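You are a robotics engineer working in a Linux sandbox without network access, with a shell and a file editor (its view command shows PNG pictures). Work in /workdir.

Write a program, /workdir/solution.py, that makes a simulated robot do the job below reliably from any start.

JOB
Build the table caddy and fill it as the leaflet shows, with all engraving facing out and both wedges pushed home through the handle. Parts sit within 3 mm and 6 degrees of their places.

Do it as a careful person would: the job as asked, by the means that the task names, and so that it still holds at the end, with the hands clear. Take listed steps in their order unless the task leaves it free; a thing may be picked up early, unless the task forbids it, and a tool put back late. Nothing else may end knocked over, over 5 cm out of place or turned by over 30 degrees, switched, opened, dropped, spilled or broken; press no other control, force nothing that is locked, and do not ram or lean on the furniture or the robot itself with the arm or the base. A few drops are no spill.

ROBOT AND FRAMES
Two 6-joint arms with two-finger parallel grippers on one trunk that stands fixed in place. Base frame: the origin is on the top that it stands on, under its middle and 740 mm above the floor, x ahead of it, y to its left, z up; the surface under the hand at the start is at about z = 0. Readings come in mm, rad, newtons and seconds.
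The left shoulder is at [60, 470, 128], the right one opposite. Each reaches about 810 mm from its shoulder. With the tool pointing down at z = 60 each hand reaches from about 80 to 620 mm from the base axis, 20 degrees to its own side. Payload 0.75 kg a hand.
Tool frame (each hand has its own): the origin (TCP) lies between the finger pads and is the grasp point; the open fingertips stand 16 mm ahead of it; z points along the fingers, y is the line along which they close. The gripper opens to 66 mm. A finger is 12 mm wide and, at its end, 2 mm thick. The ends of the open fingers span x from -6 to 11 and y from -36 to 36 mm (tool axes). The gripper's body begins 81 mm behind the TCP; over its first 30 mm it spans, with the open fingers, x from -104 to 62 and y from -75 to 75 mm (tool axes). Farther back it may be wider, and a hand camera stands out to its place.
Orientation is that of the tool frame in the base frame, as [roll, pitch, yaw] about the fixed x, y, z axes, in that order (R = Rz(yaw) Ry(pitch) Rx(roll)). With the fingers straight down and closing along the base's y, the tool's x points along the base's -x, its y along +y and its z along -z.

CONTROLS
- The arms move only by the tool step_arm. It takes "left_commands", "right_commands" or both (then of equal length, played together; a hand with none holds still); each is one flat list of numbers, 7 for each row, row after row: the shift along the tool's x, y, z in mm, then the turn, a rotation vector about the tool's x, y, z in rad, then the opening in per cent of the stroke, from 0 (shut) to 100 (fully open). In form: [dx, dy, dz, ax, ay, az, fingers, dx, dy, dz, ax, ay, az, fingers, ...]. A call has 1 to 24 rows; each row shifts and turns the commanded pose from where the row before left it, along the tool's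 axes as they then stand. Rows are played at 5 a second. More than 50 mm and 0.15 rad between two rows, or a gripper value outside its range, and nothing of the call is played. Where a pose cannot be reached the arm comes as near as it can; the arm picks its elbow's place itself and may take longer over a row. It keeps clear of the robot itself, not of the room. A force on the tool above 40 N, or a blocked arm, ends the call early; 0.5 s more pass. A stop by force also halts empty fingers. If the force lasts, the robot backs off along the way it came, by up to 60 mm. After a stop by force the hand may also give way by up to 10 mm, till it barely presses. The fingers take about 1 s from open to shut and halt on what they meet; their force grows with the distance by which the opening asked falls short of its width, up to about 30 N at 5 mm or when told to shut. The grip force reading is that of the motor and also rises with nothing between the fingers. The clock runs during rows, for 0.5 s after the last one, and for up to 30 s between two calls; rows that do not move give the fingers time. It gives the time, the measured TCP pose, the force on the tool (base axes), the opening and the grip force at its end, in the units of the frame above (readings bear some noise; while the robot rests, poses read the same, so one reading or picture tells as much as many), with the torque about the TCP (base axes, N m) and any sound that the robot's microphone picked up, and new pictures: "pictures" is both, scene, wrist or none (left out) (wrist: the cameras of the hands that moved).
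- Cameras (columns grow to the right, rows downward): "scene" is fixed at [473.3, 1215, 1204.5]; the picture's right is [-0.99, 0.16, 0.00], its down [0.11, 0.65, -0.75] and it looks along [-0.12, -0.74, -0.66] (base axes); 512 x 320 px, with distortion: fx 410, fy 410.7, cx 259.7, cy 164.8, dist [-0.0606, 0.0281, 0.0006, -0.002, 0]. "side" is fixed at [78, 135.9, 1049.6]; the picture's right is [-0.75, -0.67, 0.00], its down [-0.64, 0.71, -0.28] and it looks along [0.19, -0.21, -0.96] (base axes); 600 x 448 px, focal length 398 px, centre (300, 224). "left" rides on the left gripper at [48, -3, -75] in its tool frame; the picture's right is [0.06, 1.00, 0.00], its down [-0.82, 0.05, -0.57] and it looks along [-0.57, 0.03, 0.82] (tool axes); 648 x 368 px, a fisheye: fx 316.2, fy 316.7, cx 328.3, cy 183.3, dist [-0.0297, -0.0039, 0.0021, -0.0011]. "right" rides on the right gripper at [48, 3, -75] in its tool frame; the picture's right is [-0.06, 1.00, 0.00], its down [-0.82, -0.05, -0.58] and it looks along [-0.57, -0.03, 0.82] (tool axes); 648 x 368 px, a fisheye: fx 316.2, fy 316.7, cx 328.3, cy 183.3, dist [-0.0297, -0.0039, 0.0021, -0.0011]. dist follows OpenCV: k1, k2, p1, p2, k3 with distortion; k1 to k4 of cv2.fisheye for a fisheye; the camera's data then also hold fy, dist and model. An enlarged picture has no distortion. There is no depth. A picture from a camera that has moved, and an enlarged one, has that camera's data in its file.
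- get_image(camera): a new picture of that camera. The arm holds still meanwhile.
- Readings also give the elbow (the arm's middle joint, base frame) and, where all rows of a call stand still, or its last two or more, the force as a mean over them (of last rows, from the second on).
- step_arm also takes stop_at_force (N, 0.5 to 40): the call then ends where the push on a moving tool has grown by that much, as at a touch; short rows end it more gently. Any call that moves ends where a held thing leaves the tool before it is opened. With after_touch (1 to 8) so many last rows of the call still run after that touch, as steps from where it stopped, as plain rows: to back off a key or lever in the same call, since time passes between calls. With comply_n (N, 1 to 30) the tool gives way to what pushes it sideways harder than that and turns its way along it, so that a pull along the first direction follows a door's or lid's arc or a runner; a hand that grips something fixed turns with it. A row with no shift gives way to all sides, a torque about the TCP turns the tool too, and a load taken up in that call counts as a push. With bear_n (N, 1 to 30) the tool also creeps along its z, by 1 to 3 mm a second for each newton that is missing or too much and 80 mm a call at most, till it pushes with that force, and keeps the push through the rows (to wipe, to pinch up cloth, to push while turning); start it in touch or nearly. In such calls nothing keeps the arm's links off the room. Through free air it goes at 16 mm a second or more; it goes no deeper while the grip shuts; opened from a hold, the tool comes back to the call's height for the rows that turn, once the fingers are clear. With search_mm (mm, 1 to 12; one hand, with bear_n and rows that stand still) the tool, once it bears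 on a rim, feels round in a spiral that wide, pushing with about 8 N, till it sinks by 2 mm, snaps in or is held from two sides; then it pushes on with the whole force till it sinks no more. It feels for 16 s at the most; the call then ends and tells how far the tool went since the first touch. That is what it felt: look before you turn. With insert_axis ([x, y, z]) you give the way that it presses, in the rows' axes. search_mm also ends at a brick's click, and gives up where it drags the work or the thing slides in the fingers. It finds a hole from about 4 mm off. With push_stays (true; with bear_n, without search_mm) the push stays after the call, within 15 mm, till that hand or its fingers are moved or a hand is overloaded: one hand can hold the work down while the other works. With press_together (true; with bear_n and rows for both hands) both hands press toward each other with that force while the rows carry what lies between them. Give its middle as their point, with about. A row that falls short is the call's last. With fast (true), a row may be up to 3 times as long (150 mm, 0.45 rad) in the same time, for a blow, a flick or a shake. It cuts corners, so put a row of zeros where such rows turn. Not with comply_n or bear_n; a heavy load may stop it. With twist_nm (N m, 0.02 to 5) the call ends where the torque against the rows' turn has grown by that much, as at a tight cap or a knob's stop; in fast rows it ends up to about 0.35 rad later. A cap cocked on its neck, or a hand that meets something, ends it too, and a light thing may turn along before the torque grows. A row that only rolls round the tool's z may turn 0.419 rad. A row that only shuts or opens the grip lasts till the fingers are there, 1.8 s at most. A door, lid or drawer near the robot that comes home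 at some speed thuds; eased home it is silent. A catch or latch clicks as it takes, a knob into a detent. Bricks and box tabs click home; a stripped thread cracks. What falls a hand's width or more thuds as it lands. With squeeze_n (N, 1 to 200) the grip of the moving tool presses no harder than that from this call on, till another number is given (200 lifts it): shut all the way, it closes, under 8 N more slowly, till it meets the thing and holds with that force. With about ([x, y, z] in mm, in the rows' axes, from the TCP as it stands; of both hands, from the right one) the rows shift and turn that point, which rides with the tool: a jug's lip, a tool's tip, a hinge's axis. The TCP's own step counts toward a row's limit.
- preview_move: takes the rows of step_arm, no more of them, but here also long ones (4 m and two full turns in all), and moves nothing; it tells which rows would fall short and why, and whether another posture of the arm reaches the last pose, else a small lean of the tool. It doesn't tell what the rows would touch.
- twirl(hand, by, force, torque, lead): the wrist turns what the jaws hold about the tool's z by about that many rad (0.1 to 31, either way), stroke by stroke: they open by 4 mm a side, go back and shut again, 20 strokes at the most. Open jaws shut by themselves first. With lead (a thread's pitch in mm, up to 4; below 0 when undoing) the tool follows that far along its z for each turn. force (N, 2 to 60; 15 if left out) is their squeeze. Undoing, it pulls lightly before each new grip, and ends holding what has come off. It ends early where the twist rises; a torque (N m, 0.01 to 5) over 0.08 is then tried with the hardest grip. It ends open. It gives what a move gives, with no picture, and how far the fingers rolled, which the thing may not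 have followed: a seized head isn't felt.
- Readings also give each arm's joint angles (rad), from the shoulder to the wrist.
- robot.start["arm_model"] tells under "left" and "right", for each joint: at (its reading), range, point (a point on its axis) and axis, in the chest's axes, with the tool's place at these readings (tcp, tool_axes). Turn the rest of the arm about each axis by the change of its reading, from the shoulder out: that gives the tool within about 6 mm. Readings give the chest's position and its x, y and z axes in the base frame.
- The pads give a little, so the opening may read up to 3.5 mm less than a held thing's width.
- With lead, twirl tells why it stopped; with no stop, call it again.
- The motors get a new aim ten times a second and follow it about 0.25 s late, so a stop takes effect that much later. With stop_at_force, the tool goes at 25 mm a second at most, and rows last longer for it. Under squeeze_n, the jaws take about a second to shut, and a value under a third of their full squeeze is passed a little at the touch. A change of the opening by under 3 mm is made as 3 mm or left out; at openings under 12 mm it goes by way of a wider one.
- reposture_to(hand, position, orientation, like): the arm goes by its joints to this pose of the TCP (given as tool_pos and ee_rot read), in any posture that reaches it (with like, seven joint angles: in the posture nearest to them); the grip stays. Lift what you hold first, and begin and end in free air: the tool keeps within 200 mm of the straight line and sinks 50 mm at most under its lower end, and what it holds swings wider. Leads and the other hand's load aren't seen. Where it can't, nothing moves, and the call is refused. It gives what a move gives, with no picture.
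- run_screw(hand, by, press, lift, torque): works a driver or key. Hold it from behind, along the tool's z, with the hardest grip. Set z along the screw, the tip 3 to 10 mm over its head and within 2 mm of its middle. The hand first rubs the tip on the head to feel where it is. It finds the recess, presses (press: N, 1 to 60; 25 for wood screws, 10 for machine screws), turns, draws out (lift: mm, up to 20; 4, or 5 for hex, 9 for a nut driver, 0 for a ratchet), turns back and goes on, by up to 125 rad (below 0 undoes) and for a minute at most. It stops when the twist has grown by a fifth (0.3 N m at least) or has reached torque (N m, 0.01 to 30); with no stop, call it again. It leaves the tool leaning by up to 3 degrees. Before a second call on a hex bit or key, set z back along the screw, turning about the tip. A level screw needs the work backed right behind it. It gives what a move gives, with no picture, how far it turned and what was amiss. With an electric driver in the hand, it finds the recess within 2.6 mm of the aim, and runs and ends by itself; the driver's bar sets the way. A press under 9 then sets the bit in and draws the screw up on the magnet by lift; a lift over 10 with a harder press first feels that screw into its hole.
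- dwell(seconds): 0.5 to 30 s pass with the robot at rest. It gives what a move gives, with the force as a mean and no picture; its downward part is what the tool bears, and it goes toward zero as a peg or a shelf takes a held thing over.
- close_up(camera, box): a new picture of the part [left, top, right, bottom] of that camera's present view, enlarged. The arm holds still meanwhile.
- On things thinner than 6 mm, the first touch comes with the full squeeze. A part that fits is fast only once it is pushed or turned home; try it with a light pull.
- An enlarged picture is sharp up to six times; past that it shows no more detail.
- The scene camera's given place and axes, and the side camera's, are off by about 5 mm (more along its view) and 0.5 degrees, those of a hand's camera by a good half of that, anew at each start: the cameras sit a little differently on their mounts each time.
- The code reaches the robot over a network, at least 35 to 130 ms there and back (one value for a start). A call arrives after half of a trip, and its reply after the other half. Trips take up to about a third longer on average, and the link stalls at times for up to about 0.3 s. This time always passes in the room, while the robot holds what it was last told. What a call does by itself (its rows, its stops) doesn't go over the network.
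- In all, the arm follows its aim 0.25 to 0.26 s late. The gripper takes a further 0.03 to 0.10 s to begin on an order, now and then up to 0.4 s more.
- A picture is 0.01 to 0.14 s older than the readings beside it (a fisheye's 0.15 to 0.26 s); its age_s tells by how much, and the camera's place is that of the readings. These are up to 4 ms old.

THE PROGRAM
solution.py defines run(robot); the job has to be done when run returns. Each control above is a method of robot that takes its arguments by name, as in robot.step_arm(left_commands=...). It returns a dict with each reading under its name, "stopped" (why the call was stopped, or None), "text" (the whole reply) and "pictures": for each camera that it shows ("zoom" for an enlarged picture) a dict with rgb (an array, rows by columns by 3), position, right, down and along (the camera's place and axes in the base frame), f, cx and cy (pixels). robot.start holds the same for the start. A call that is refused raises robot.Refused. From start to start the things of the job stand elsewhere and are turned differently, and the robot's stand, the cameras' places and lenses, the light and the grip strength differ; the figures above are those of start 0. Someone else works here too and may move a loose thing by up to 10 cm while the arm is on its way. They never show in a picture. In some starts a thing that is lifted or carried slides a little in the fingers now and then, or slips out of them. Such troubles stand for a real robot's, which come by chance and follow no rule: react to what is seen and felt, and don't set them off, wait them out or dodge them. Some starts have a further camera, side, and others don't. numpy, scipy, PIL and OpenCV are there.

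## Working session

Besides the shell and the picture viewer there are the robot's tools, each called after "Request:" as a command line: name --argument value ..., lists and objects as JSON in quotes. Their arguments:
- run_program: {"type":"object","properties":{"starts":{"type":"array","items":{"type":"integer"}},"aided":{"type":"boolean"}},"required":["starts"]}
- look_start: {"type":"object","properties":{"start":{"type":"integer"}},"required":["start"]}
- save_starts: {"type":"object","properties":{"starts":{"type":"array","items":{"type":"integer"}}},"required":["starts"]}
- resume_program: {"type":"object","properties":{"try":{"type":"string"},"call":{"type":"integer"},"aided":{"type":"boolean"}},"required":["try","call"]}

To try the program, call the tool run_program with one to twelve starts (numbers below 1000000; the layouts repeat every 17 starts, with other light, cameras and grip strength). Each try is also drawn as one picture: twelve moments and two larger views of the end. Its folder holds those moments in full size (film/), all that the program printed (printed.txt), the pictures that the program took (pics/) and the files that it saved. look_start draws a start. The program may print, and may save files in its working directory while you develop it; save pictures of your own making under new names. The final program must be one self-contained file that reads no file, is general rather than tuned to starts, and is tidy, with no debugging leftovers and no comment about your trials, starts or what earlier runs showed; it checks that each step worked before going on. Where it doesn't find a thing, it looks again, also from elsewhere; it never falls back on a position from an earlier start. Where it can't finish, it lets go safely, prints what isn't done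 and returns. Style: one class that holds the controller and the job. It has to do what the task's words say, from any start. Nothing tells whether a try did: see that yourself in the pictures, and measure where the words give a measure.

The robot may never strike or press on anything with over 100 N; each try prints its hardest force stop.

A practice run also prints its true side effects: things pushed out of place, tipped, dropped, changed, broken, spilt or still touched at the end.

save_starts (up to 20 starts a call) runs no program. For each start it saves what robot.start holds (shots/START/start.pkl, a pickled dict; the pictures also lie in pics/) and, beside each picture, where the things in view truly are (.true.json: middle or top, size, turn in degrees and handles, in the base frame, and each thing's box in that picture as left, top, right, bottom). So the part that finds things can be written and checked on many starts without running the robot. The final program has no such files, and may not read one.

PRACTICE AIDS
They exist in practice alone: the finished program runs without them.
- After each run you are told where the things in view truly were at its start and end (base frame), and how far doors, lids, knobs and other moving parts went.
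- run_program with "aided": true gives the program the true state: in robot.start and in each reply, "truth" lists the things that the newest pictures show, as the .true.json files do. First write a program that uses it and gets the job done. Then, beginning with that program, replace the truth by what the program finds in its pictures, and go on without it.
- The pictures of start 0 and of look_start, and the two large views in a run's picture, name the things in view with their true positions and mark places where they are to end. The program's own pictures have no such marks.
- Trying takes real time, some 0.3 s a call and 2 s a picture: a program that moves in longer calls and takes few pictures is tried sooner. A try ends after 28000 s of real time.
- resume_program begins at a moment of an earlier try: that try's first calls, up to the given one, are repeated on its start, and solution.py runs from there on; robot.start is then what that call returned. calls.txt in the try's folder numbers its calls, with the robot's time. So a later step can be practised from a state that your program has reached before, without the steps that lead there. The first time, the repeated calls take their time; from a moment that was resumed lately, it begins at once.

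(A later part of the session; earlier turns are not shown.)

Request:
run_program --starts '[138,139,140,141,142,143]' --aided true

```text
start 138: the program ran to its end; ended at 2008 s after 1073 calls; force stops 0; side effects: none; picture: runs/067_start138/film.png
truly, at the start (base frame, mm): caddy base middle [246.0, -108.0, 5.0], turned 177.0 degrees; caddy end wall middle [240.0, 245.0, 40.0], turned -90.0 degrees; engraved caddy wall middle [350.0, 245.0, 37.0], turned -90.0 degrees; caddy end wall middle [295.0, 245.0, 40.0], turned -90.0 degrees; engraved caddy wall middle [405.0, 245.0, 37.0], turned -90.0 degrees; caddy handle middle [460.0, 245.0, 75.0], turned -90.0 degrees; ketchup bottle middle [427.0, -200.0, 73.0], turned 3.0 degrees; mustard bottle middle [447.0, -294.0, 73.0], turned -135.0 degrees; salt shaker middle [198.0, -488.0, 44.0], turned 79.0 degrees; pepper shaker middle [519.0, -356.0, 44.0], turned -3.0 degrees; toothpick dispenser middle [553.0, -486.0, 44.0], turned -138.0 degrees; caddy deck middle [261.0, -254.0, 22.0], turned -103.0 degrees; caddy wedge middle [445.0, -37.0, 24.0], turned -90.0 degrees; caddy wedge middle [445.0, -102.0, 24.0], turned -90.0 degrees; menu plaque middle [445.0, 50.0, 64.0], turned -90.0 degrees; caddy leaflet middle [609.0, 30.0, 133.0], turned -89.0 degrees
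truly, at the end (base frame, mm): caddy base middle [227.0, 22.0, 5.0], turned -179.0 degrees; caddy end wall middle [323.0, 23.0, 34.0], turned -89.0 degrees; engraved caddy wall middle [228.0, -34.0, 31.0], turned 1.0 degrees; caddy end wall middle [131.0, 21.0, 34.0], turned -89.0 degrees; engraved caddy wall middle [226.0, 78.0, 31.0], turned -179.0 degrees; caddy handle middle [227.0, 22.0, 69.0], turned 1.0 degrees; ketchup bottle middle [295.0, -5.0, 84.0], turned 102.0 degrees; mustard bottle middle [163.0, -7.0, 84.0], turned -95.0 degrees; salt shaker middle [293.0, 50.0, 55.0], turned -55.0 degrees; pepper shaker middle [162.0, 49.0, 55.0], turned 149.0 degrees; toothpick dispenser middle [229.0, -15.0, 54.0], turned -46.0 degrees; caddy deck middle [227.0, 22.0, 63.0], turned -179.0 degrees; caddy wedge middle [203.0, 23.0, 82.0], turned -90.0 degrees; caddy wedge middle [251.0, 24.0, 82.0], turned -90.0 degrees; menu plaque middle [226.0, 70.0, 67.0], turned -179.0 degrees

start 139: the program ran to its end; ended at 1783 s after 965 calls; force stops 0; side effects: none; picture: runs/067_start139/film.png
truly, at the start (base frame, mm): caddy base middle [194.0, -79.0, 5.0], turned -29.0 degrees; caddy end wall middle [190.0, 195.0, 40.0], turned -90.0 degrees; engraved caddy wall middle [300.0, 195.0, 37.0], turned -90.0 degrees; caddy end wall middle [245.0, 195.0, 40.0], turned -90.0 degrees; engraved caddy wall middle [355.0, 195.0, 37.0], turned -90.0 degrees; caddy handle middle [410.0, 195.0, 75.0], turned -90.0 degrees; ketchup bottle middle [201.0, -594.0, 73.0], turned -132.0 degrees; mustard bottle middle [383.0, -552.0, 73.0], turned 131.0 degrees; salt shaker middle [566.0, -514.0, 44.0], turned 27.0 degrees; pepper shaker middle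 [414.0, -239.0, 44.0], turned 66.0 degrees; toothpick dispenser middle [531.0, -310.0, 44.0], turned -9.0 degrees; caddy deck middle [265.0, -340.0, 23.0], turned -90.0 degrees; caddy wedge middle [395.0, -87.0, 24.0], turned -90.0 degrees; caddy wedge middle [395.0, -152.0, 24.0], turned -90.0 degrees; menu plaque middle [395.0, 0.0, 64.0], turned -90.0 degrees; size block middle [250.0, 830.0, 71.0], turned -82.0 degrees
truly, at the end (base frame, mm): caddy base middle [218.0, 10.0, 5.0], turned -5.0 degrees; caddy end wall middle [314.0, 3.0, 34.0], turned -95.0 degrees; engraved caddy wall middle [214.0, -46.0, 31.0], turned -5.0 degrees; caddy end wall middle [123.0, 18.0, 34.0], turned -95.0 degrees; engraved caddy wall middle [223.0, 66.0, 31.0], turned 175.0 degrees; caddy handle middle [218.0, 10.0, 69.0], turned -5.0 degrees; ketchup bottle middle [283.0, -23.0, 84.0], turned -74.0 degrees; mustard bottle middle [151.0, -12.0, 84.0], turned -155.0 degrees; salt shaker middle [287.0, 33.0, 55.0], turned 73.0 degrees; pepper shaker middle [156.0, 43.0, 55.0], turned 145.0 degrees; toothpick dispenser middle [215.0, -26.0, 54.0], turned -44.0 degrees; caddy deck middle [218.0, 11.0, 63.0], turned 175.0 degrees; caddy wedge middle [194.0, 14.0, 82.0], turned -95.0 degrees; caddy wedge middle [242.0, 11.0, 82.0], turned -95.0 degrees; menu plaque middle [221.0, 58.0, 67.0], turned 175.0 degrees

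start 140: the program ran to its end; ended at 2336 s after 1212 calls; force stops 0; side effects: none; picture: runs/067_start140/film.png
truly, at the start (base frame, mm): caddy base middle [196.0, 42.0, 5.0], turned -44.0 degrees; caddy end wall middle [240.0, 245.0, 40.0], turned -90.0 degrees; engraved caddy wall middle [350.0, 245.0, 37.0], turned -90.0 degrees; caddy end wall middle [295.0, 245.0, 40.0], turned -90.0 degrees; engraved caddy wall middle [405.0, 245.0, 37.0], turned -90.0 degrees; caddy handle middle [460.0, 245.0, 75.0], turned -90.0 degrees; ketchup bottle middle [431.0, -168.0, 73.0], turned 90.0 degrees; mustard bottle middle [440.0, -569.0, 73.0], turned -69.0 degrees; salt shaker middle [469.0, -442.0, 44.0], turned 102.0 degrees; pepper shaker middle [592.0, -287.0, 44.0], turned 18.0 degrees; toothpick dispenser middle [239.0, -550.0, 44.0], turned -49.0 degrees; caddy deck middle [315.0, -290.0, 23.0], turned -90.0 degrees; caddy wedge middle [445.0, -37.0, 24.0], turned -90.0 degrees; caddy wedge middle [445.0, -102.0, 24.0], turned -90.0 degrees; menu plaque middle [445.0, 50.0, 64.0], turned -90.0 degrees; caddy leaflet middle [601.0, 1.0, 133.0], turned -94.0 degrees
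truly, at the end (base frame, mm): caddy base middle [213.0, 15.0, 5.0], turned -1.0 degrees; caddy end wall middle [309.0, 13.0, 34.0], turned -91.0 degrees; engraved caddy wall middle [212.0, -41.0, 31.0], turned -1.0 degrees; caddy end wall middle [117.0, 17.0, 34.0], turned -91.0 degrees; engraved caddy wall middle [214.0, 71.0, 31.0], turned 179.0 degrees; caddy handle middle [213.0, 15.0, 69.0], turned -1.0 degrees; ketchup bottle middle [278.0, -16.0, 84.0], turned 166.0 degrees; mustard bottle middle [147.0, -14.0, 84.0], turned 104.0 degrees; salt shaker middle [280.0, 41.0, 55.0], turned 130.0 degrees; pepper shaker middle [148.0, 43.0, 55.0], turned -103.0 degrees; toothpick dispenser middle [213.0, -22.0, 54.0], turned 58.0 degrees; caddy deck middle [213.0, 15.0, 63.0], turned 179.0 degrees; caddy wedge middle [189.0, 19.0, 82.0], turned -90.0 degrees; caddy wedge middle [237.0, 16.0, 82.0], turned -91.0 degrees; menu plaque middle [214.0, 62.0, 67.0], turned 179.0 degrees

start 141: the program ran to its end; ended at 1890 s after 1040 calls; force stops 0; side effects: none; picture: runs/067_start141/film.png
truly, at the start (base frame, mm): caddy base middle [150.0, -31.0, 5.0], turned 93.0 degrees; caddy end wall middle [240.0, 245.0, 40.0], turned -90.0 degrees; engraved caddy wall middle [350.0, 245.0, 37.0], turned -90.0 degrees; caddy end wall middle [295.0, 245.0, 40.0], turned -90.0 degrees; engraved caddy wall middle [405.0, 245.0, 37.0], turned -90.0 degrees; caddy handle middle [460.0, 245.0, 75.0], turned -90.0 degrees; ketchup bottle middle [584.0, -405.0, 73.0], turned 20.0 degrees; mustard bottle middle [277.0, 60.0, 73.0], turned 72.0 degrees; salt shaker middle [546.0, -254.0, 44.0], turned 37.0 degrees; pepper shaker middle [423.0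, -436.0, 44.0], turned -69.0 degrees; toothpick dispenser middle [276.0, -485.0, 44.0], turned 117.0 degrees; caddy deck middle [315.0, -290.0, 23.0], turned -90.0 degrees; caddy wedge middle [445.0, -37.0, 24.0], turned -90.0 degrees; caddy wedge middle [445.0, -102.0, 24.0], turned -90.0 degrees; menu plaque middle [445.0, 50.0, 64.0], turned -90.0 degrees; caddy leaflet middle [608.0, 6.0, 133.0], turned -92.0 degrees
truly, at the end (base frame, mm): caddy base middle [218.0, 10.0, 5.0], turned 180.0 degrees; caddy end wall middle [314.0, 9.0, 34.0], turned -90.0 degrees; engraved caddy wall middle [217.0, -47.0, 31.0], turned 0.0 degrees; caddy end wall middle [122.0, 10.0, 34.0], turned -90.0 degrees; engraved caddy wall middle [218.0, 66.0, 31.0], turned 180.0 degrees; caddy handle middle [218.0, 10.0, 69.0], turned 0.0 degrees; ketchup bottle middle [284.0, -18.0, 84.0], turned 129.0 degrees; mustard bottle middle [153.0, -18.0, 84.0], turned 72.0 degrees; salt shaker middle [284.0, 36.0, 55.0], turned -29.0 degrees; pepper shaker middle [153.0, 38.0, 55.0], turned 65.0 degrees; toothpick dispenser middle [218.0, -26.0, 54.0], turned -146.0 degrees; caddy deck middle [218.0, 10.0, 63.0], turned 180.0 degrees; caddy wedge middle [194.0, 11.0, 82.0], turned -91.0 degrees; caddy wedge middle [242.0, 11.0, 82.0], turned -91.0 degrees; menu plaque middle [218.0, 57.0, 67.0], turned 179.0 degrees

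start 142: the program ran to its end; ended at 2476 s after 1307 calls; force stops 0; side effects: none; picture: runs/067_start142/film.png
truly, at the start (base frame, mm): caddy base middle [195.0, -42.0, 5.0], turned -95.0 degrees; caddy end wall middle [240.0, 245.0, 40.0], turned -90.0 degrees; engraved caddy wall middle [350.0, 245.0, 37.0], turned -90.0 degrees; caddy end wall middle [295.0, 245.0, 40.0], turned -90.0 degrees; engraved caddy wall middle [405.0, 245.0, 37.0], turned -90.0 degrees; caddy handle middle [460.0, 245.0, 75.0], turned -90.0 degrees; ketchup bottle middle [337.0, 15.0, 73.0], turned 16.0 degrees; mustard bottle middle [365.0, 97.0, 73.0], turned 63.0 degrees; salt shaker middle [209.0, -469.0, 44.0], turned 28.0 degrees; pepper shaker middle [490.0, -248.0, 44.0], turned 155.0 degrees; toothpick dispenser middle [349.0, -578.0, 44.0], turned -80.0 degrees; caddy deck middle [315.0, -290.0, 23.0], turned -90.0 degrees; caddy wedge middle [445.0, -37.0, 24.0], turned -90.0 degrees; caddy wedge middle [445.0, -102.0, 24.0], turned -90.0 degrees; menu plaque middle [445.0, 50.0, 64.0], turned -90.0 degrees; caddy leaflet middle [607.0, 18.0, 133.0], turned -92.0 degrees
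truly, at the end (base frame, mm): caddy base middle [224.0, 20.0, 5.0], turned -179.0 degrees; caddy end wall middle [320.0, 22.0, 34.0], turned -89.0 degrees; engraved caddy wall middle [225.0, -36.0, 31.0], turned 1.0 degrees; caddy end wall middle [128.0, 19.0, 34.0], turned -89.0 degrees; engraved caddy wall middle [223.0, 76.0, 31.0], turned -179.0 degrees; caddy handle middle [224.0, 20.0, 69.0], turned 1.0 degrees; ketchup bottle middle [292.0, -6.0, 84.0], turned -140.0 degrees; mustard bottle middle [160.0, -8.0, 84.0], turned 60.0 degrees; salt shaker middle [290.0, 49.0, 55.0], turned -110.0 degrees; pepper shaker middle [159.0, 48.0, 55.0], turned -54.0 degrees; toothpick dispenser middle [225.0, -15.0, 54.0], turned 140.0 degrees; caddy deck middle [224.0, 21.0, 63.0], turned -179.0 degrees; caddy wedge middle [200.0, 22.0, 82.0], turned -89.0 degrees; caddy wedge middle [248.0, 23.0, 82.0], turned -89.0 degrees; menu plaque middle [223.0, 68.0, 67.0], turned -179.0 degrees

start 143: the program ran to its end; ended at 1995 s after 1073 calls; force stops 0; side effects: none; picture: runs/067_start143/film.png
truly, at the start (base frame, mm): caddy base middle [195.0, 27.0, 5.0], turned -22.0 degrees; caddy end wall middle [240.0, 295.0, 40.0], turned -90.0 degrees; engraved caddy wall middle [350.0, 295.0, 37.0], turned -90.0 degrees; caddy end wall middle [295.0, 295.0, 40.0], turned -90.0 degrees; engraved caddy wall middle [405.0, 295.0, 37.0], turned -90.0 degrees; caddy handle middle [460.0, 295.0, 75.0], turned -90.0 degrees; ketchup bottle middle [631.0, -218.0, 73.0], turned 4.0 degrees; mustard bottle middle [393.0, -60.0, 73.0], turned 88.0 degrees; salt shaker middle [488.0, -155.0, 44.0], turned -13.0 degrees; pepper shaker middle [195.0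, -204.0, 44.0], turned -85.0 degrees; toothpick dispenser middle [413.0, -338.0, 44.0], turned -73.0 degrees; caddy deck middle [315.0, -240.0, 23.0], turned -90.0 degrees; caddy wedge middle [445.0, 13.0, 24.0], turned -90.0 degrees; menu plaque middle [445.0, 100.0, 64.0], turned -90.0 degrees; caddy leaflet middle [604.0, 106.0, 133.0], turned -92.0 degrees
truly, at the end (base frame, mm): caddy base middle [238.0, 20.0, 5.0], turned -1.0 degrees; caddy end wall middle [334.0, 19.0, 34.0], turned -91.0 degrees; engraved caddy wall middle [238.0, -36.0, 31.0], turned -1.0 degrees; caddy end wall middle [142.0, 20.0, 34.0], turned -91.0 degrees; engraved caddy wall middle [239.0, 76.0, 31.0], turned 179.0 degrees; caddy handle middle [238.0, 20.0, 69.0], turned -1.0 degrees; ketchup bottle middle [305.0, -10.0, 84.0], turned 96.0 degrees; mustard bottle middle [173.0, -9.0, 84.0], turned 87.0 degrees; salt shaker middle [306.0, 47.0, 55.0], turned -149.0 degrees; pepper shaker middle [173.0, 48.0, 55.0], turned -10.0 degrees; toothpick dispenser middle [239.0, -19.0, 54.0], turned -20.0 degrees; caddy deck middle [238.0, 19.0, 63.0], turned 180.0 degrees; caddy wedge middle [214.0, 23.0, 82.0], turned -91.0 degrees; caddy wedge middle [262.0, 20.0, 82.0], turned -91.0 degrees; menu plaque middle [238.0, 67.0, 67.0], turned 180.0 degrees; caddy leaflet middle [604.0, 106.0, 133.0], turned -92.0 degrees
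```

```bash
cd /workdir; python3 sm.py 067; sed -n 1,114p src/b2_models.py | grep -n -i "wedge" ; cat aid.py | head -120
```

```text
067_start138 2008s  Han:ES FirEnd:ES SecEnd:ES NeaLon:ESSES FarLon:ESSES <[783] STOP stopped in row 5 (right hand): the held thing left the tool; the commanded pose is now the measured one ["right joints allow a turn about t> <[783] NOTE the right arm was stopped: stopped in row 5 (right hand): the held thing left the tool; the commanded pose is now the measured one | Runtim> Dec:ESS Pla:ESS SecWed:ESS FirWed:ESS Sal:ESS Pep:eeeESS Too:ESS Ket:ESS Mus:ESS Pla:ESS
067_start139 1783s  Han:ES FirEnd:ES SecEnd:ES NeaLon:ESSES FarLon:ESSES Dec:ESS Pla:ESS SecWed:ESS FirWed:ESS Sal:ESS Pep:ESS Too:ESS Ket:ESS Mus:ESS Pla:ESS
067_start140 2336s  Han:ES FirEnd:ES SecEnd:ES NeaLon:ESSES FarLon:ESSES Dec:ESS Pla:eeESsESsESsESs <[1053] NOTE the plaque can't be set down | RuntimeError step set_down>ESsESsESsESsESSESS SecWed:ESS <[1290] NOTE not home second wedge> <[1314] NOTE not home second wedge>SS FirWed:eESS Sal:ESS Pep:ESS Too:ESS Ket:ESS Mus:ESS Pla:ESS
067_start141 1890s  <[167] NOTE aside mustard> Mus:ESS Han:ES FirEnd:ES SecEnd:ES NeaLon:ESSES FarLon:ESSES Dec:ESS Pla:ESS SecWed:ESS FirWed:ESS Sal:ESS Pep:ESS Too:ESS Ket:ESS Mus:ESS Pla:eESS
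067_start142 2476s  <[178] NOTE aside ketchup> Ket:ESS <[242] NOTE aside mustard> Mus:ESS Han:ES FirEnd:ES SecEnd:ES NeaLon:ESSeeeES FarLon:ESSeES Dec:ESS Pla:eeeeESS SecWed:ESS FirWed:ESS Sal:ESS Pep:eeeeESS Too:ESS Ket:ESS Mus:ESS Pla:ESS
067_start143 1995s  <[169] NOTE aside mustard> Mus:ESS <[233] NOTE the base isn't where it was | RuntimeError slide_base slide_base close_on approach approach look> Han:ES FirEnd:ES SecEnd:ES NeaLon:ESSeES FarLon:ESSES Dec:ESS Pla:ESS SecWed:ESS FirWed:eeESS Sal:ESS Pep:ESS Too:ESS Ket:ESS Mus:ESS Pla:ESS
44:    "first wedge": WEDGE, "second wedge": WEDGE, "plaque": PLAQUE,
76:WEDGES = ("second wedge", "first wedge")
77:ORDER = ("handle", "first end wall", "second end wall", "near long wall", "far long wall", "deck", *WEDGES,
84:    "first wedge": (95, -345, 8), "second wedge": (95, -280, 8), "plaque": (95, -195, 8)}.items()}
95:    "first wedge": TOP @ shift(-24, -THICK / 2, WALL + THICK) @ turn("z", 90) @ UPRIGHT,
96:    "second wedge": TOP @ shift(24, -THICK / 2, WALL + THICK) @ turn("z", 90) @ UPRIGHT,
from dev import *
class Aid(Dev):
    NAMES={'ketchup bottle':'ketchup','mustard bottle':'mustard','salt shaker':'salt','pepper shaker':'pepper','toothpick dispenser':'toothpicks'}
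    def search(s,name,wrong):
        t=time.process_time(); r=super().search(name,wrong); s.log('SEARCH',name,round(r[0],2),apply(r[1],SHAPES[name].middle).round(),round(heading(r[1][:3,0])),'up' if r[1][2,2]>.5 else 'lying',len(s.scans),f'{time.process_time()-t:.1f}s'); return r
    def confirm(s,name,T,hand=None):
        ok=super().confirm(name,T,hand); T=s.where(name); s.log('CONFIRM',name,bool(ok),apply(T,SHAPES[name].middle).round(1),round(heading(T[:3,0]),1),'tilt',round(np.degrees(np.arccos(np.clip(T[2,2],-1,1))),1)); return ok
    def orient(s,view,name):
        t=s.things[name]; a=t.lead; r=super().orient(view,name); s.log('ORIENT',name,view.n,round(r,2),'diff',round(t.lead-a,3),'kept' if s.things[name] is t else 'TURNED'); return r
    def both_ways(s,view,name):
        r=super().both_ways(view,name); s.log('WAYS',name,view.n,np.round(r,3),s.things[name].parent); return r
    def scan(s,*a,**k):
        n=len(s.scans); super().scan(*a,**k)
        if len(s.scans)>n: s.scans[-1].n=s.n; s.log('scan',s.n,a)
    def truth(s,*names):
        for t in s.robot.last.get('truth',[]):
            if any(n in t['name'] for n in names): s.log('   truth',t['name'],t['centre'],t['yaw'],t['tilt'])
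    def run_in(s,hand,goal,back):
        super().run_in(hand,goal,back)
        T=s.where(hand); s.log('   run',hand,'err',T[:3,3]-goal[:3,3],np.degrees(rotvec(T[:3,:3]@goal[:3,:3].T)),'q',np.degrees(arm_joints(hand,T)-arm_joints(hand,goal)),'F',s.reply[hand+'_wrist_force'])
    def miss(s,*a):
        m=super().miss(*a); s.log('      miss',round(m,2)); return m
    def rel(s,name,place=None):
        s.log(name,'vs place',deg(gap(ON_BASE[name] if place is None else place,s.relative(name,'base'))).round(1))
    def enter(s,name,seat,gate,side,aside,look):
        ok=super().enter(name,seat,gate,side,aside,look); s.log('ENTER',name,gate.level,gate.tilt*side,ok,s.offset(name,seat(gate.level)).ravel().round(1),'F',s.reply[s.things[name].parent+'_wrist_force']); return ok
    def sink(s,name,seat,level,look):
        ok=super().sink(name,seat,level,look); s.log('SINK',name,level,ok,s.offset(name,seat(level)).ravel().round(1),'F',s.reply[s.things[name].parent+'_wrist_force'],'base',xyz(s.where('base'))[[0,1,5]].round()); return ok
    def choose_grasp(s,hand,name,choices,here,goal,ignore=()):
        t=time.process_time(); r=super().choose_grasp(hand,name,choices,here,goal,ignore)
        if r[1] is None: s.log('GRASP none',hand,name,len(choices),f'{time.process_time()-t:.1f}s'); return r
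        ends=[T@r[1].pose for T in (here,None if goal is None else goal@inv(r[2])) if T is not None]
        s.log('GRASP',hand,name,round(r[0],1),'w',r[1].width,'at',apply(r[1].pose,[PAD,0,TIP]).round(),'skew',np.degrees(gap(r[1].held,r[1].pose)[3:]).round(),'q',*[np.degrees(arm_joints(hand,A)).round() for A in ends],'z',*[A[:3,2] for A in ends],f'{time.process_time()-t:.1f}s')
        return r
    def seize(s,hand,name,*a):
        super().seize(hand,name,*a); s.log('SEIZED',hand,name,'opening',s.reply[hand+'_opening'])
    def meeting(s,name,choices):
        t=time.process_time(); g,T=super().meeting(name,choices); s.log('MEET',name,len(choices),apply(g.pose,[PAD,0,TIP]).round(),xyz(T).round(),f'{time.process_time()-t:.1f}s'); return g,T
    def search_fallen(s,name,last,wrong):
        t=time.process_time(); r=super().search_fallen(name,last,wrong); s.log('FALLEN',name,round(r[0],2),apply(r[1],SHAPES[name].middle).round(),'n',r[1][:3,2],'x',r[1][:3,0],len(s.scans),f'{time.process_time()-t:.1f}s')
        pickle.dump((s.memory(),name,last,wrong,[c.n for c in s.scans]),open(f'fallen_{s.n:03d}.pkl','wb')); return r
    def drag(s,name):
        a=apply(s.where(name),SHAPES[name].middle); t=time.process_time(); ok=super().drag(name); s.log('DRAG',name,ok,a.round(),'->',apply(s.where(name),SHAPES[name].middle).round(),f'{time.process_time()-t:.1f}s'); return ok
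    def play(s,hand,aims,rest=0,**o):
        super().play(hand,aims,rest,**o)
        if 'bear_n' in o: s.log('   bore',hand,(s.read[hand]-s.aim[hand])[:3,3].round(1),'F',s.reply[hand+'_wrist_force'],'tip',apply(s.where(hand),[PAD,0,TIP]).round(1))
    def approach(s,hand,name,g):
        s.log('approach',hand,name,apply(s.where(name)@g.pose,[PAD,0,TIP]).round(),'z',(s.where(name)@g.pose)[:3,2],'y',(s.where(name)@g.pose)[:3,1]); super().approach(hand,name,g)
    def rescue(s,name,goal):
        super().rescue(name,goal); s.log('RESCUED',name)
    def watch(s,hand,points,*a,**k):
        ok=super().watch(hand,points,*a,**k); d=points.mean(0)-s.where(hand+' camera')[:3,3]
        s.log('watch',hand,[round(float(x)) for x in a[:4]],ok,'got',round(heading(d)),round(np.degrees(np.arccos(-unit(d)[2]))),round(np.linalg.norm(d))); return ok
    def realign(s,hand):
        a=s.read[hand]; super().realign(hand); s.log('realign',hand,round(span(a,s.read[hand]),1),hand in s.adrift)
    def face(s,view,name):
        ink=super().face(view,name); s.log('INK',name,view.n,round(ink,3))
    def check(s,name,swing):
        ok=super().check(name,swing); s.log('CHECK',name,swing,ok,apply(s.where(name),SHAPES[name].middle).round(1),'n',s.where(name)[:3,2]); return ok
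    def at_home(s,name):
        ok=super().at_home(name); s.rel(name); s.log('HOME' if ok else 'NOTE not home',name); return ok
    def pick(s,hand,name,*a):
        super().pick(hand,name,*a); s.mark('held_'+name.replace(' ','_'))
    def install(s,name):
        super().install(name); s.mark(name.replace(' ','_'))
    def survey(s):
        super().survey(); s.calib(); s.mark('surveyed')
    def put_aside(s,name,depth=0):
        s.log('NOTE aside',name); super().put_aside(name,depth)
    def slide_base(s):
        ok=super().slide_base(); s.log('BASE',ok,xyz(s.where('base'))[[0,1,5]].round())
        if ok: s.mark('based')
        return ok
    def persist(s,name,step):
        def logged(f):
            def g(*a):
                try: return f(*a)
                except Exception as e:
                    if not getattr(e,'noted',0):
                        e.noted=1; s.log('NOTE',e,'|',type(e).__name__,' '.join(f.name for f in traceback.extract_tb(e.__traceback__)[1:])); s.mark(f'trouble{s.robot.calls}')
                        if not isinstance(e,RuntimeError): s.log(traceback.format_exc())
                    raise
            return g
        if not hasattr(type(s),'wrapped'):
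            type(s).wrapped=1
            for m in ('locate','recover'): setattr(type(s),m,logged(getattr(type(s),m)))
        super().persist(name,logged(step))
    def guarded(s,f):
        try: f()
        except Exception: s.log(traceback.format_exc())
        s.log('cpu',round(time.process_time()))

class Dropper(Aid):
    """practice: lets each listed thing fall once while it is carried"""
    TRUE={'first':'','second':'','end wall':'end wall','long wall':'engraved','handle':'handle','deck':'deck','wedge':'wedge','plaque':'plaque','salt':'salt','pepper':'pepper','toothpicks':'toothpick','ketchup':'ketchup','mustard':'mustard'}
    def arm_drops(s,names,seed):
        s.drops=set(names); s.dice=np.random.default_rng(seed); s.cut=None
    def set_in(s,name,entered=False):
        if name in getattr(s,'drops',()):
            s.drops.discard(name); s.tries[name]=7; s.cut=(name,min(s.dice.uniform(0.05,1.2),1.0))
        super().set_in(name,entered)
    def play(s,hand,aims,rest=0,**o):
        if getattr(s,'cut',None) and s.carried(hand) and len(aims)>2:
            (name,f),s.cut=s.cut,None; k=max(int(f*len(aims)),2)
            super().play(hand,aims[:k-1],0 if f<1 else 3)
            s.opening[hand]=min(s.grasp[hand].width+9,66)
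            try: super().play(hand,aims[k-1:k+1],2)
            except RuntimeError: pass
            s.opening[hand]=0; s.reply[hand+'_opening']=0
            s.dropped=name; s.log('NOTE DROP',name,round(f,2),xyz(s.where(name)).round())
            raise RuntimeError('dropped')
        super().play(hand,aims,rest,**o)
    def snap(s,hand,points=None):
        v=super().snap(hand,points)
        if getattr(s,'dropped',None) and points is None:
            key=[w for k,w in s.TRUE.items() if w and k in s.dropped]
            s.truth(*key)
        return v
    def rescue(s,name,goal):
        s.dropped=None; return super().rescue(name,goal)
```

View /workdir/runs/067_start140/film.png

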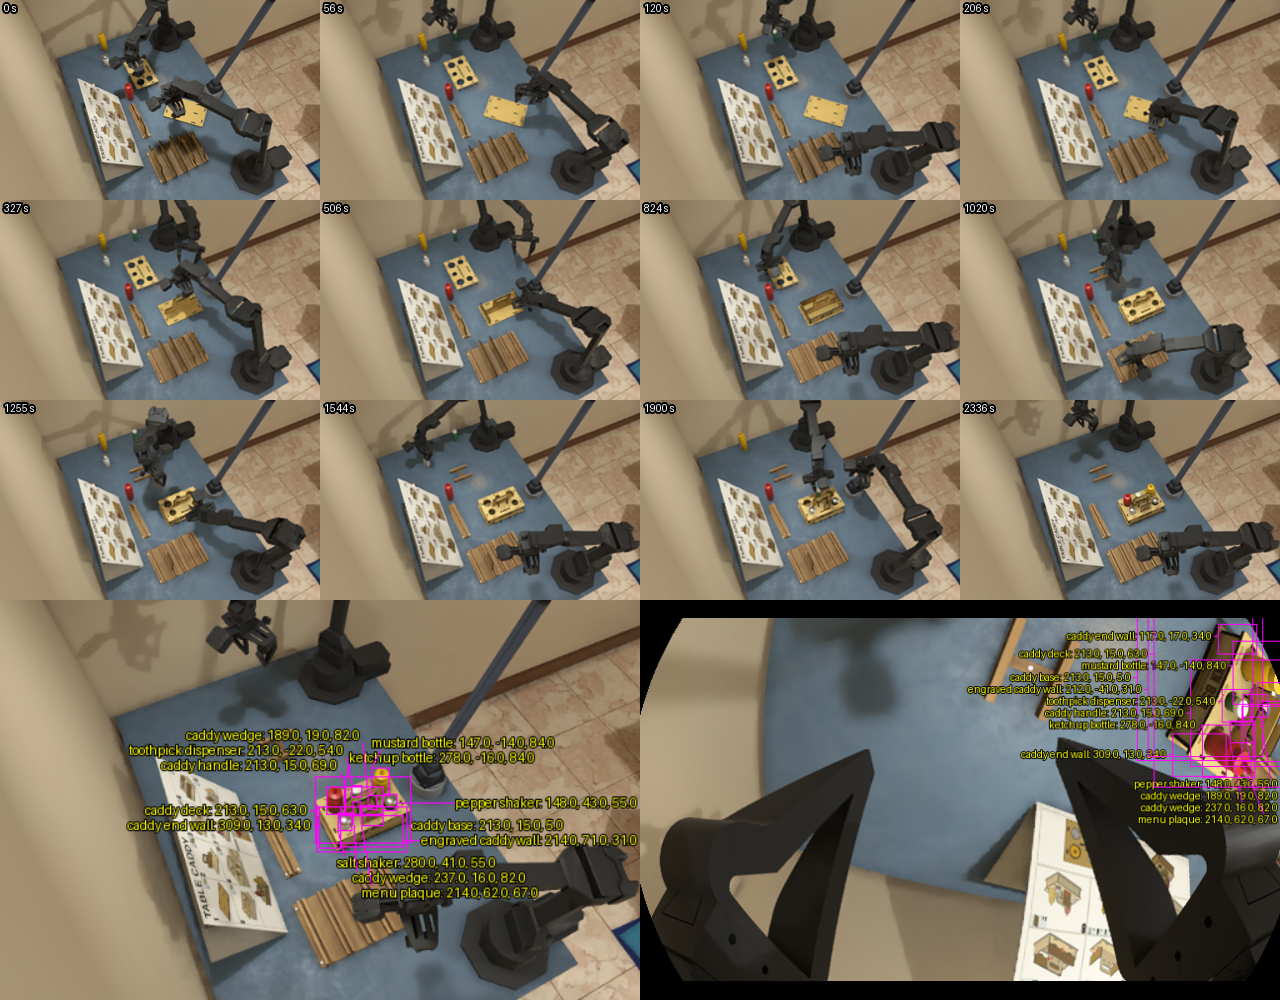

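```bash
cd /workdir && L=runs/067_start140/log.txt; a=$(grep -n "MARK held_plaque" $L | head -1 | cut -d: -f1); sed -n "$a,\$p" $L | grep -v "   run \|  miss" | cut -c1-220 | head -130
```

```text
[943] MARK held_plaque call 491
[955] watch right [120, 35, 320] True got 122 43 349
[955] fit 165 left rough {'handle': (0.83, 24), 'plaque': (0.95, 39), 'deck': (0.96, 137)} 0.27s
[955] fit 166 right rough {'base': (0.93, 176), 'handle': (0.95, 109), 'second end wall': (0.92, 20), 'plaque': (0.96, 135), 'deck': (0.96, 427)} 0.28s
[958] watch right [165, 45, 320] True got 121 53 314
[958] fit 167 left  {'handle': (0.83, 24), 'plaque': (0.97, 39), 'deck': (0.96, 142)} 0.10s
[958] fit 168 right  {'base': (0.96, 173), 'handle': (0.96, 118), 'plaque': (0.91, 124), 'deck': (0.97, 335)} 0.14s
[964] fit 169 left rough {'plaque': (0.87, 39)} 0.03s
[973] ENTER plaque 16 0.0 False [-0.4 -0.1 -1.2 -0.4 -0.1 -1.4] F [-2.9, 2.7, 6.3]
[990] ENTER plaque 16 0.0 False [-0.2  0.1 -1.5 -0.3  0.1 -1.6] F [-1.4, 2.2, 5.7]
[993] fit 170 left rough {'plaque': (0.86, 42)} 0.03s
[1010] ENTER plaque 16 0.0 True [-0.5 -0.8 -1.8 -0.2 -0.8 -1.9] F [-0.4, 1.7, 5.8]
[1013] SINK plaque 10 True [ 1.2 -1.   4.1  1.5 -1.   4.1] F [-1.4, 1.8, 12.0] base [218.  17. 179.]
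[1014] SINK plaque 0 False [ 3.5 -2.  13.8  3.9 -2.  14. ] F [0.8, 2.4, 16.4] base [218.  17. 179.]
[1022] ENTER plaque 16 0.0 True [-0.9 -0.8 -2.2 -0.7 -0.8 -2.1] F [-1.5, 2.3, 7.1]
[1025] SINK plaque 10 True [ 0.  -0.2  3.7  0.2 -0.2  3.9] F [-2.6, 3.7, 11.6] base [218.  17. 179.]
[1026] SINK plaque 0 False [ 2.3 -0.6 13.8  2.6 -0.6 14.1] F [0.0, 2.2, 15.1] base [218.  17. 179.]
[1030] fit 171 left rough {'plaque': (0.84, 38)} 0.04s
[1038] ENTER plaque 16 0.0 True [-0.5 -0.2 -1.9 -0.2 -0.2 -1.9] F [-4.0, 5.2, 10.3]
[1041] SINK plaque 10 True [ 1.9 -0.1  3.8  2.3 -0.1  3.9] F [0.0, 2.3, 15.8] base [218.  17. 179.]
[1042] SINK plaque 0 False [ 3.6 -0.4 13.5  3.9 -0.4 13.9] F [-0.2, 3.1, 16.3] base [218.  17. 179.]
[1048] ENTER plaque 16 0.0 True [-1.9 -0.1 -1.9 -1.7 -0.1 -2.1] F [-1.8, 1.8, 7.4]
[1050] SINK plaque 10 True [ 0.4 -0.3  3.8  0.6 -0.3  3.6] F [-1.3, 2.1, 12.5] base [218.  17. 179.]
[1051] SINK plaque 0 False [ 3.1 -0.6 13.5  3.5 -0.6 13.6] F [-0.6, 4.2, 19.4] base [218.  17. 179.]
[1053] NOTE the plaque can't be set down | RuntimeError step set_down
[1053] MARK trouble549 call 549
[1054] realign left 3.3 False
[1064] fit 172 left rough {'plaque': (0.87, 39)} 0.03s
[1073] ENTER plaque 16 0.0 True [-1.1  0.3 -2.2 -1.2  0.3 -2.3] F [-4.0, 3.4, 6.4]
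[1075] SINK plaque 10 True [ 3.4 -0.8  3.4  3.4 -0.8  3.7] F [0.5, 1.5, 14.6] base [218.  17. 179.]
[1076] SINK plaque 0 False [ 4.3 -1.1 13.3  4.4 -1.1 13.6] F [0.3, 1.6, 16.7] base [218.  17. 179.]
[1088] ENTER plaque 16 0.0 True [-0.8 -0.1 -2.1 -0.9 -0.1 -2.3] F [-2.3, 2.5, 7.8]
[1090] SINK plaque 10 True [ 1.4 -0.8  3.5  1.5 -0.8  3.6] F [0.1, 1.6, 13.0] base [218.  17. 179.]
[1091] SINK plaque 0 False [ 3.5 -0.9 13.2  3.6 -0.9 13.4] F [-0.3, 2.9, 16.9] base [218.  17. 179.]
[1095] fit 173 left rough {'plaque': (0.85, 41)} 0.03s
[1102] ENTER plaque 16 0.0 True [-2.1  0.  -2.2 -1.9  0.  -2.3] F [-3.4, 1.6, 0.7]
[1106] SINK plaque 10 True [ 2.8 -1.6  3.5  3.1 -1.6  3.8] F [1.1, 1.1, 14.3] base [218.  17. 179.]
[1107] SINK plaque 0 False [ 4.6 -2.3 13.4  4.9 -2.3 13.7] F [-1.2, 3.9, 16.8] base [218.  17. 179.]
[1115] ENTER plaque 16 0.0 True [-0.3 -0.6 -2.4 -0.2 -0.6 -2.4] F [-2.9, 2.1, 7.7]
[1118] SINK plaque 10 True [ 2.4 -1.3  3.2  2.7 -1.3  3.3] F [0.9, 2.2, 13.6] base [218.  17. 179.]
[1119] SINK plaque 0 False [ 4.1 -1.6 13.   4.6 -1.6 13.2] F [-1.6, 4.1, 16.8] base [218.  17. 179.]
[1122] fit 174 left rough {'plaque': (0.85, 41)} 0.04s
[1131] ENTER plaque 16 0.0 True [-2.4  1.6 -7.2 -2.2  1.6 -7.9] F [-1.1, 1.0, 0.3]
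[1132] SINK plaque 10 True [ 0.2  0.2 -5.9  0.6  0.2 -6.5] F [5.5, -2.1, 1.2] base [218.  17. 179.]
[1134] SINK plaque 0 True [ 0.9  0.2 -0.7  1.5  0.2 -1.2] F [1.5, -0.6, 5.2] base [218.  17. 179.]
[1141] realign left 0.2 False
[1146] watch left [-1, 42, 285, 0] True got -1 42 277
[1146] fit 175 left rough {'plaque': (1.0, 76)} 0.16s
[1146] INK plaque 175 0.341
[1146] CHECK plaque 30 True [413.7 260.5  63.9] n [-1.    0.01  0.01]
[1146] GRASP left plaque 11.9 w 5.6 at [ 0. 88.  0.] skew [0. 0. 0.] q [-31.  14.  95.  -0.  72.  60.] [-31.  14.  95.   0.  72.  60.] z [-0.01 -0.   -1.  ] [-0.  0. -1.] 0.0s
[1146] approach left plaque [414. 261.  96.] z [-0.01 -0.   -1.  ] y [ 1.   -0.01 -0.01]
[1152] fit 176 left rough {'plaque': (1.0, 52)} 0.03s
[1159] fit 177 left rough {'plaque': (1.0, 50)} 0.03s
[1163] SEIZED left plaque opening 4.3
[1164] MARK held_plaque call 612
[1175] watch right [120, 35, 320] True got 113 44 342
[1175] fit 178 left rough {'handle': (0.92, 58), 'plaque': (0.79, 39), 'deck': (0.98, 135)} 0.25s
[1175] fit 179 right rough {'base': (0.92, 123), 'handle': (0.92, 117), 'second end wall': (1.0, 24), 'plaque': (0.97, 139), 'deck': (0.96, 476)} 0.34s
[1180] watch right [165, 45, 320] True got 147 47 296
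[1180] fit 180 left  {'handle': (0.94, 58), 'plaque': (0.79, 39), 'deck': (0.98, 135)} 0.07s
[1180] fit 181 right  {'handle': (0.98, 104), 'plaque': (0.99, 136), 'deck': (0.97, 364)} 0.11s
[1186] fit 182 left rough {'plaque': (0.74, 38)} 0.04s
[1186] fit 182 left rough {'plaque': (0.94, 32)} 0.03s
[1198] ENTER plaque 16 0.0 True [-0.9  1.7 -6.7 -0.9  1.7 -7.3] F [-1.0, 0.9, 0.2]
[1199] SINK plaque 10 True [-0.3  1.7 -2.1 -0.2  1.7 -2.6] F [2.7, -1.2, 1.3] base [218.  17. 179.]
[1201] SINK plaque 0 True [1.  0.9 1.4 1.  0.9 1. ] F [2.0, 0.6, 7.8] base [218.  17. 179.]
[1215] realign left 1.5 False
[1220] watch left [-23, 42, 285, 0] True got -24 43 277
[1220] fit 183 left rough {'second wedge': (0.83, 24), 'first wedge': (0.98, 23)} 0.17s
[1220] CHECK second wedge 30 True [449.3 -41.6  23.2] n [-1.    0.01  0.  ]
[1224] watch left [-71, 18, 285, 0] True got -73 16 293
[1224] fit 184 left rough {'base': (1.0, 85), 'handle': (0.94, 66), 'deck': (0.91, 348)} 0.30s
[1224] CHECK base 0 True [217.9  17.    5.4] n [ 0. -0.  1.]
[1224] GRASP none left second wedge 0 0.0s
[1224] GRASP left second wedge 2.7 w 5.6 at [-7. 24.  0.] skew [0. 0. 0.] q [-42.  44.  69. -48.  45.  77.] [-65.   4. 122. -58.  21.  74.] z [-0.01 -0.7  -0.71] [-0.01 -0.7  -0.71] 0.1s
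[1224] GRASP left second wedge 2.7 w 5.6 at [-7. 24.  0.] skew [0. 0. 0.] q [-42.  44.  69. -48.  45.  77.] [-65.   4. 122. -58.  21.  74.] z [-0.01 -0.7  -0.71] [-0.01 -0.7  -0.71] 0.1s
[1224] approach left second wedge [449. -33.  31.] z [-0.01 -0.7  -0.71] y [ 1.   -0.01 -0.  ]
[1229] fit 185 left rough {'second wedge': (0.95, 22)} 0.04s
[1237] fit 186 left rough {'second wedge': (1.0, 22)} 0.03s
[1240] SEIZED left second wedge opening 4.3
[1241] MARK held_second_wedge call 648
[1255] watch right [175, 45, 320] True got 157 41 329
[1255] fit 187 left rough {'base': (1.0, 11), 'handle': (1.0, 8), 'first end wall': (1.0, 14), 'second end wall': (1.0, 10), 'second wedge': (0.93, 14), 'deck': (0.99, 179)} 0.32s
[1255] fit 188 right rough {'handle': (0.99, 96), 'second wedge': (0.9, 46), 'deck': (0.97, 320)} 0.31s
[1258] watch right [150, 35, 320] True got 146 27 304
[1258] fit 189 left  {'base': (1.0, 12), 'handle': (1.0, 8), 'first end wall': (1.0, 14), 'second end wall': (1.0, 11), 'second wedge': (0.93, 14), 'deck': (0.99, 179)} 0.10s
[1258] fit 190 right  {'handle': (0.92, 72), 'second wedge': (0.91, 45), 'deck': (0.97, 363)} 0.11s
[1267] fit 191 left  {'handle': (1.0, 8), 'second wedge': (1.0, 14), 'deck': (0.94, 160)} 0.09s
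[1267] fit 192 right  {'handle': (0.92, 72), 'second wedge': (1.0, 20), 'deck': (0.96, 326)} 0.11s
[1272] fit 193 left rough {'handle': (0.52, 8), 'second wedge': (1.0, 14), 'deck': (0.97, 130)} 0.24s
[1272] fit 193 left rough {'second wedge': (1.0, 14), 'deck': (0.96, 130)} 0.12s
[1272] fit 194 right rough {'handle': (0.91, 65), 'second wedge': (0.82, 19), 'deck': (0.97, 294)} 0.34s
[1272] ENTER second wedge 20 -0.0 True [-0.1 -6.3 -0.3  0.1 -6.2 -0.5] F [-0.9, 5.2, 3.8]
[1275] fit 195 left rough {'handle': (0.66, 8), 'second wedge': (1.0, 14), 'deck': (0.9, 157)} 0.26s
[1275] fit 196 right rough {'handle': (0.63, 66), 'second wedge': (0.76, 16), 'deck': (0.96, 308)} 0.24s
[1275] fit 196 right rough {'handle': (0.92, 68), 'second wedge': (0.83, 22), 'deck': (0.96, 308)} 0.13s
[1275] SINK second wedge 14 True [-0.3 -1.5 -0.3 -0.1 -1.2 -0.8] F [-2.7, 8.3, 4.2] base [218.  16. 180.]
[1279] fit 197 left rough {'handle': (0.75, 8), 'second wedge': (0.79, 14), 'deck': (0.94, 82)} 0.24s
[1279] fit 198 right rough {'handle': (0.86, 69), 'second wedge': (0.9, 20), 'deck': (0.96, 296)} 0.30s
[1279] SINK second wedge 0 True [-0.3 -0.2 -0.3 -0.1 -0.1 -0.4] F [-2.3, 9.5, 3.8] base [218.  14. 180.]
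[1287] watch right [175, 45, 320] True got 153 43 330
[1287] fit 199 right rough {'base': (0.95, 135), 'handle': (0.69, 107), 'second wedge': (0.82, 24), 'deck': (0.92, 491)} 0.35s
[1287] fit 199 right rough {'base': (0.95, 135), 'handle': (0.98, 107), 'second wedge': (0.8, 24), 'deck': (0.92, 485)} 0.24s
[1290] watch right [150, 35, 320] True got 149 37 316
[1290] fit 200 right  {'base': (0.84, 196), 'handle': (0.96, 104), 'second wedge': (0.84, 23), 'deck': (0.92, 471)} 0.14s
[1290] second wedge vs place [-1.8  0.3 -0.6 -0.9 -0.8  0.3]
[1290] NOTE not home second wedge
[1298] realign left 0.1 False
[1302] watch left [-43, 42, 285, 0] True got -44 42 275
[1302] fit 201 left rough {'second wedge': (0.94, 36), 'handle': (0.96, 96), 'deck': (0.94, 130)} 0.20s
[1302] CHECK second wedge 30 True [194.4  18.   81.7] n [-1.    0.02 -0.  ]
[1311] watch right [175, 45, 320] True got 157 45 318
[1311] fit 202 right rough {'base': (0.98, 136), 'handle': (0.99, 107), 'second wedge': (0.82, 24), 'deck': (0.98, 318)} 0.21s
[1314] watch right [150, 35, 320] True got 156 37 309
[1314] fit 203 right  {'base': (1.0, 73), 'handle': (0.96, 100), 'second wedge': (0.82, 24), 'deck': (0.97, 376)} 0.12s
[1314] second wedge vs place [-2.  -0.3 -0.6  0.5 -0.8  0.7]
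[1314] NOTE not home second wedge
[1325] watch left [-71, 18, 285, 0] True got -71 17 302
[1325] fit 204 left rough {'base': (1.0, 86), 'handle': (0.93, 66), 'second wedge': (1.0, 15), 'deck': (0.91, 356)} 0.33s
[1325] CHECK base 0 True [217.5  15.7   5.4] n [ 0. -0.  1.]
[1325] GRASP left second wedge 5.3 w 5.6 at [-7. 24.  0.] skew [0. 0. 0.] q [-65.   4. 123. -61.  21.  78.] z [-0.01 -0.71 -0.7 ] 0.0s
[1325] approach left second wedge [194.  28.  90.] z [-0.01 -0.71 -0.7 ] y [ 1.   -0.02  0.01]
[1330] fit 205 left rough {'second wedge': (0.89, 36), 'handle': (1.0, 36)} 0.16s
[1338] fit 206 left rough {'second wedge': (0.91, 34)} 0.06s
[1341] SEIZED left second wedge opening 4.3
[1350] watch right [175, 45, 320] True got 165 47 300
[1350] fit 207 left rough {'handle': (0.74, 10), 'second wedge': (1.0, 14), 'deck': (0.85, 83)} 0.25s
[1350] fit 208 right rough {'handle': (0.99, 102), 'second wedge': (0.79, 21), 'deck': (0.98, 270)} 0.25s
[1354] watch right [150, 35, 320] True got 153 31 306
```

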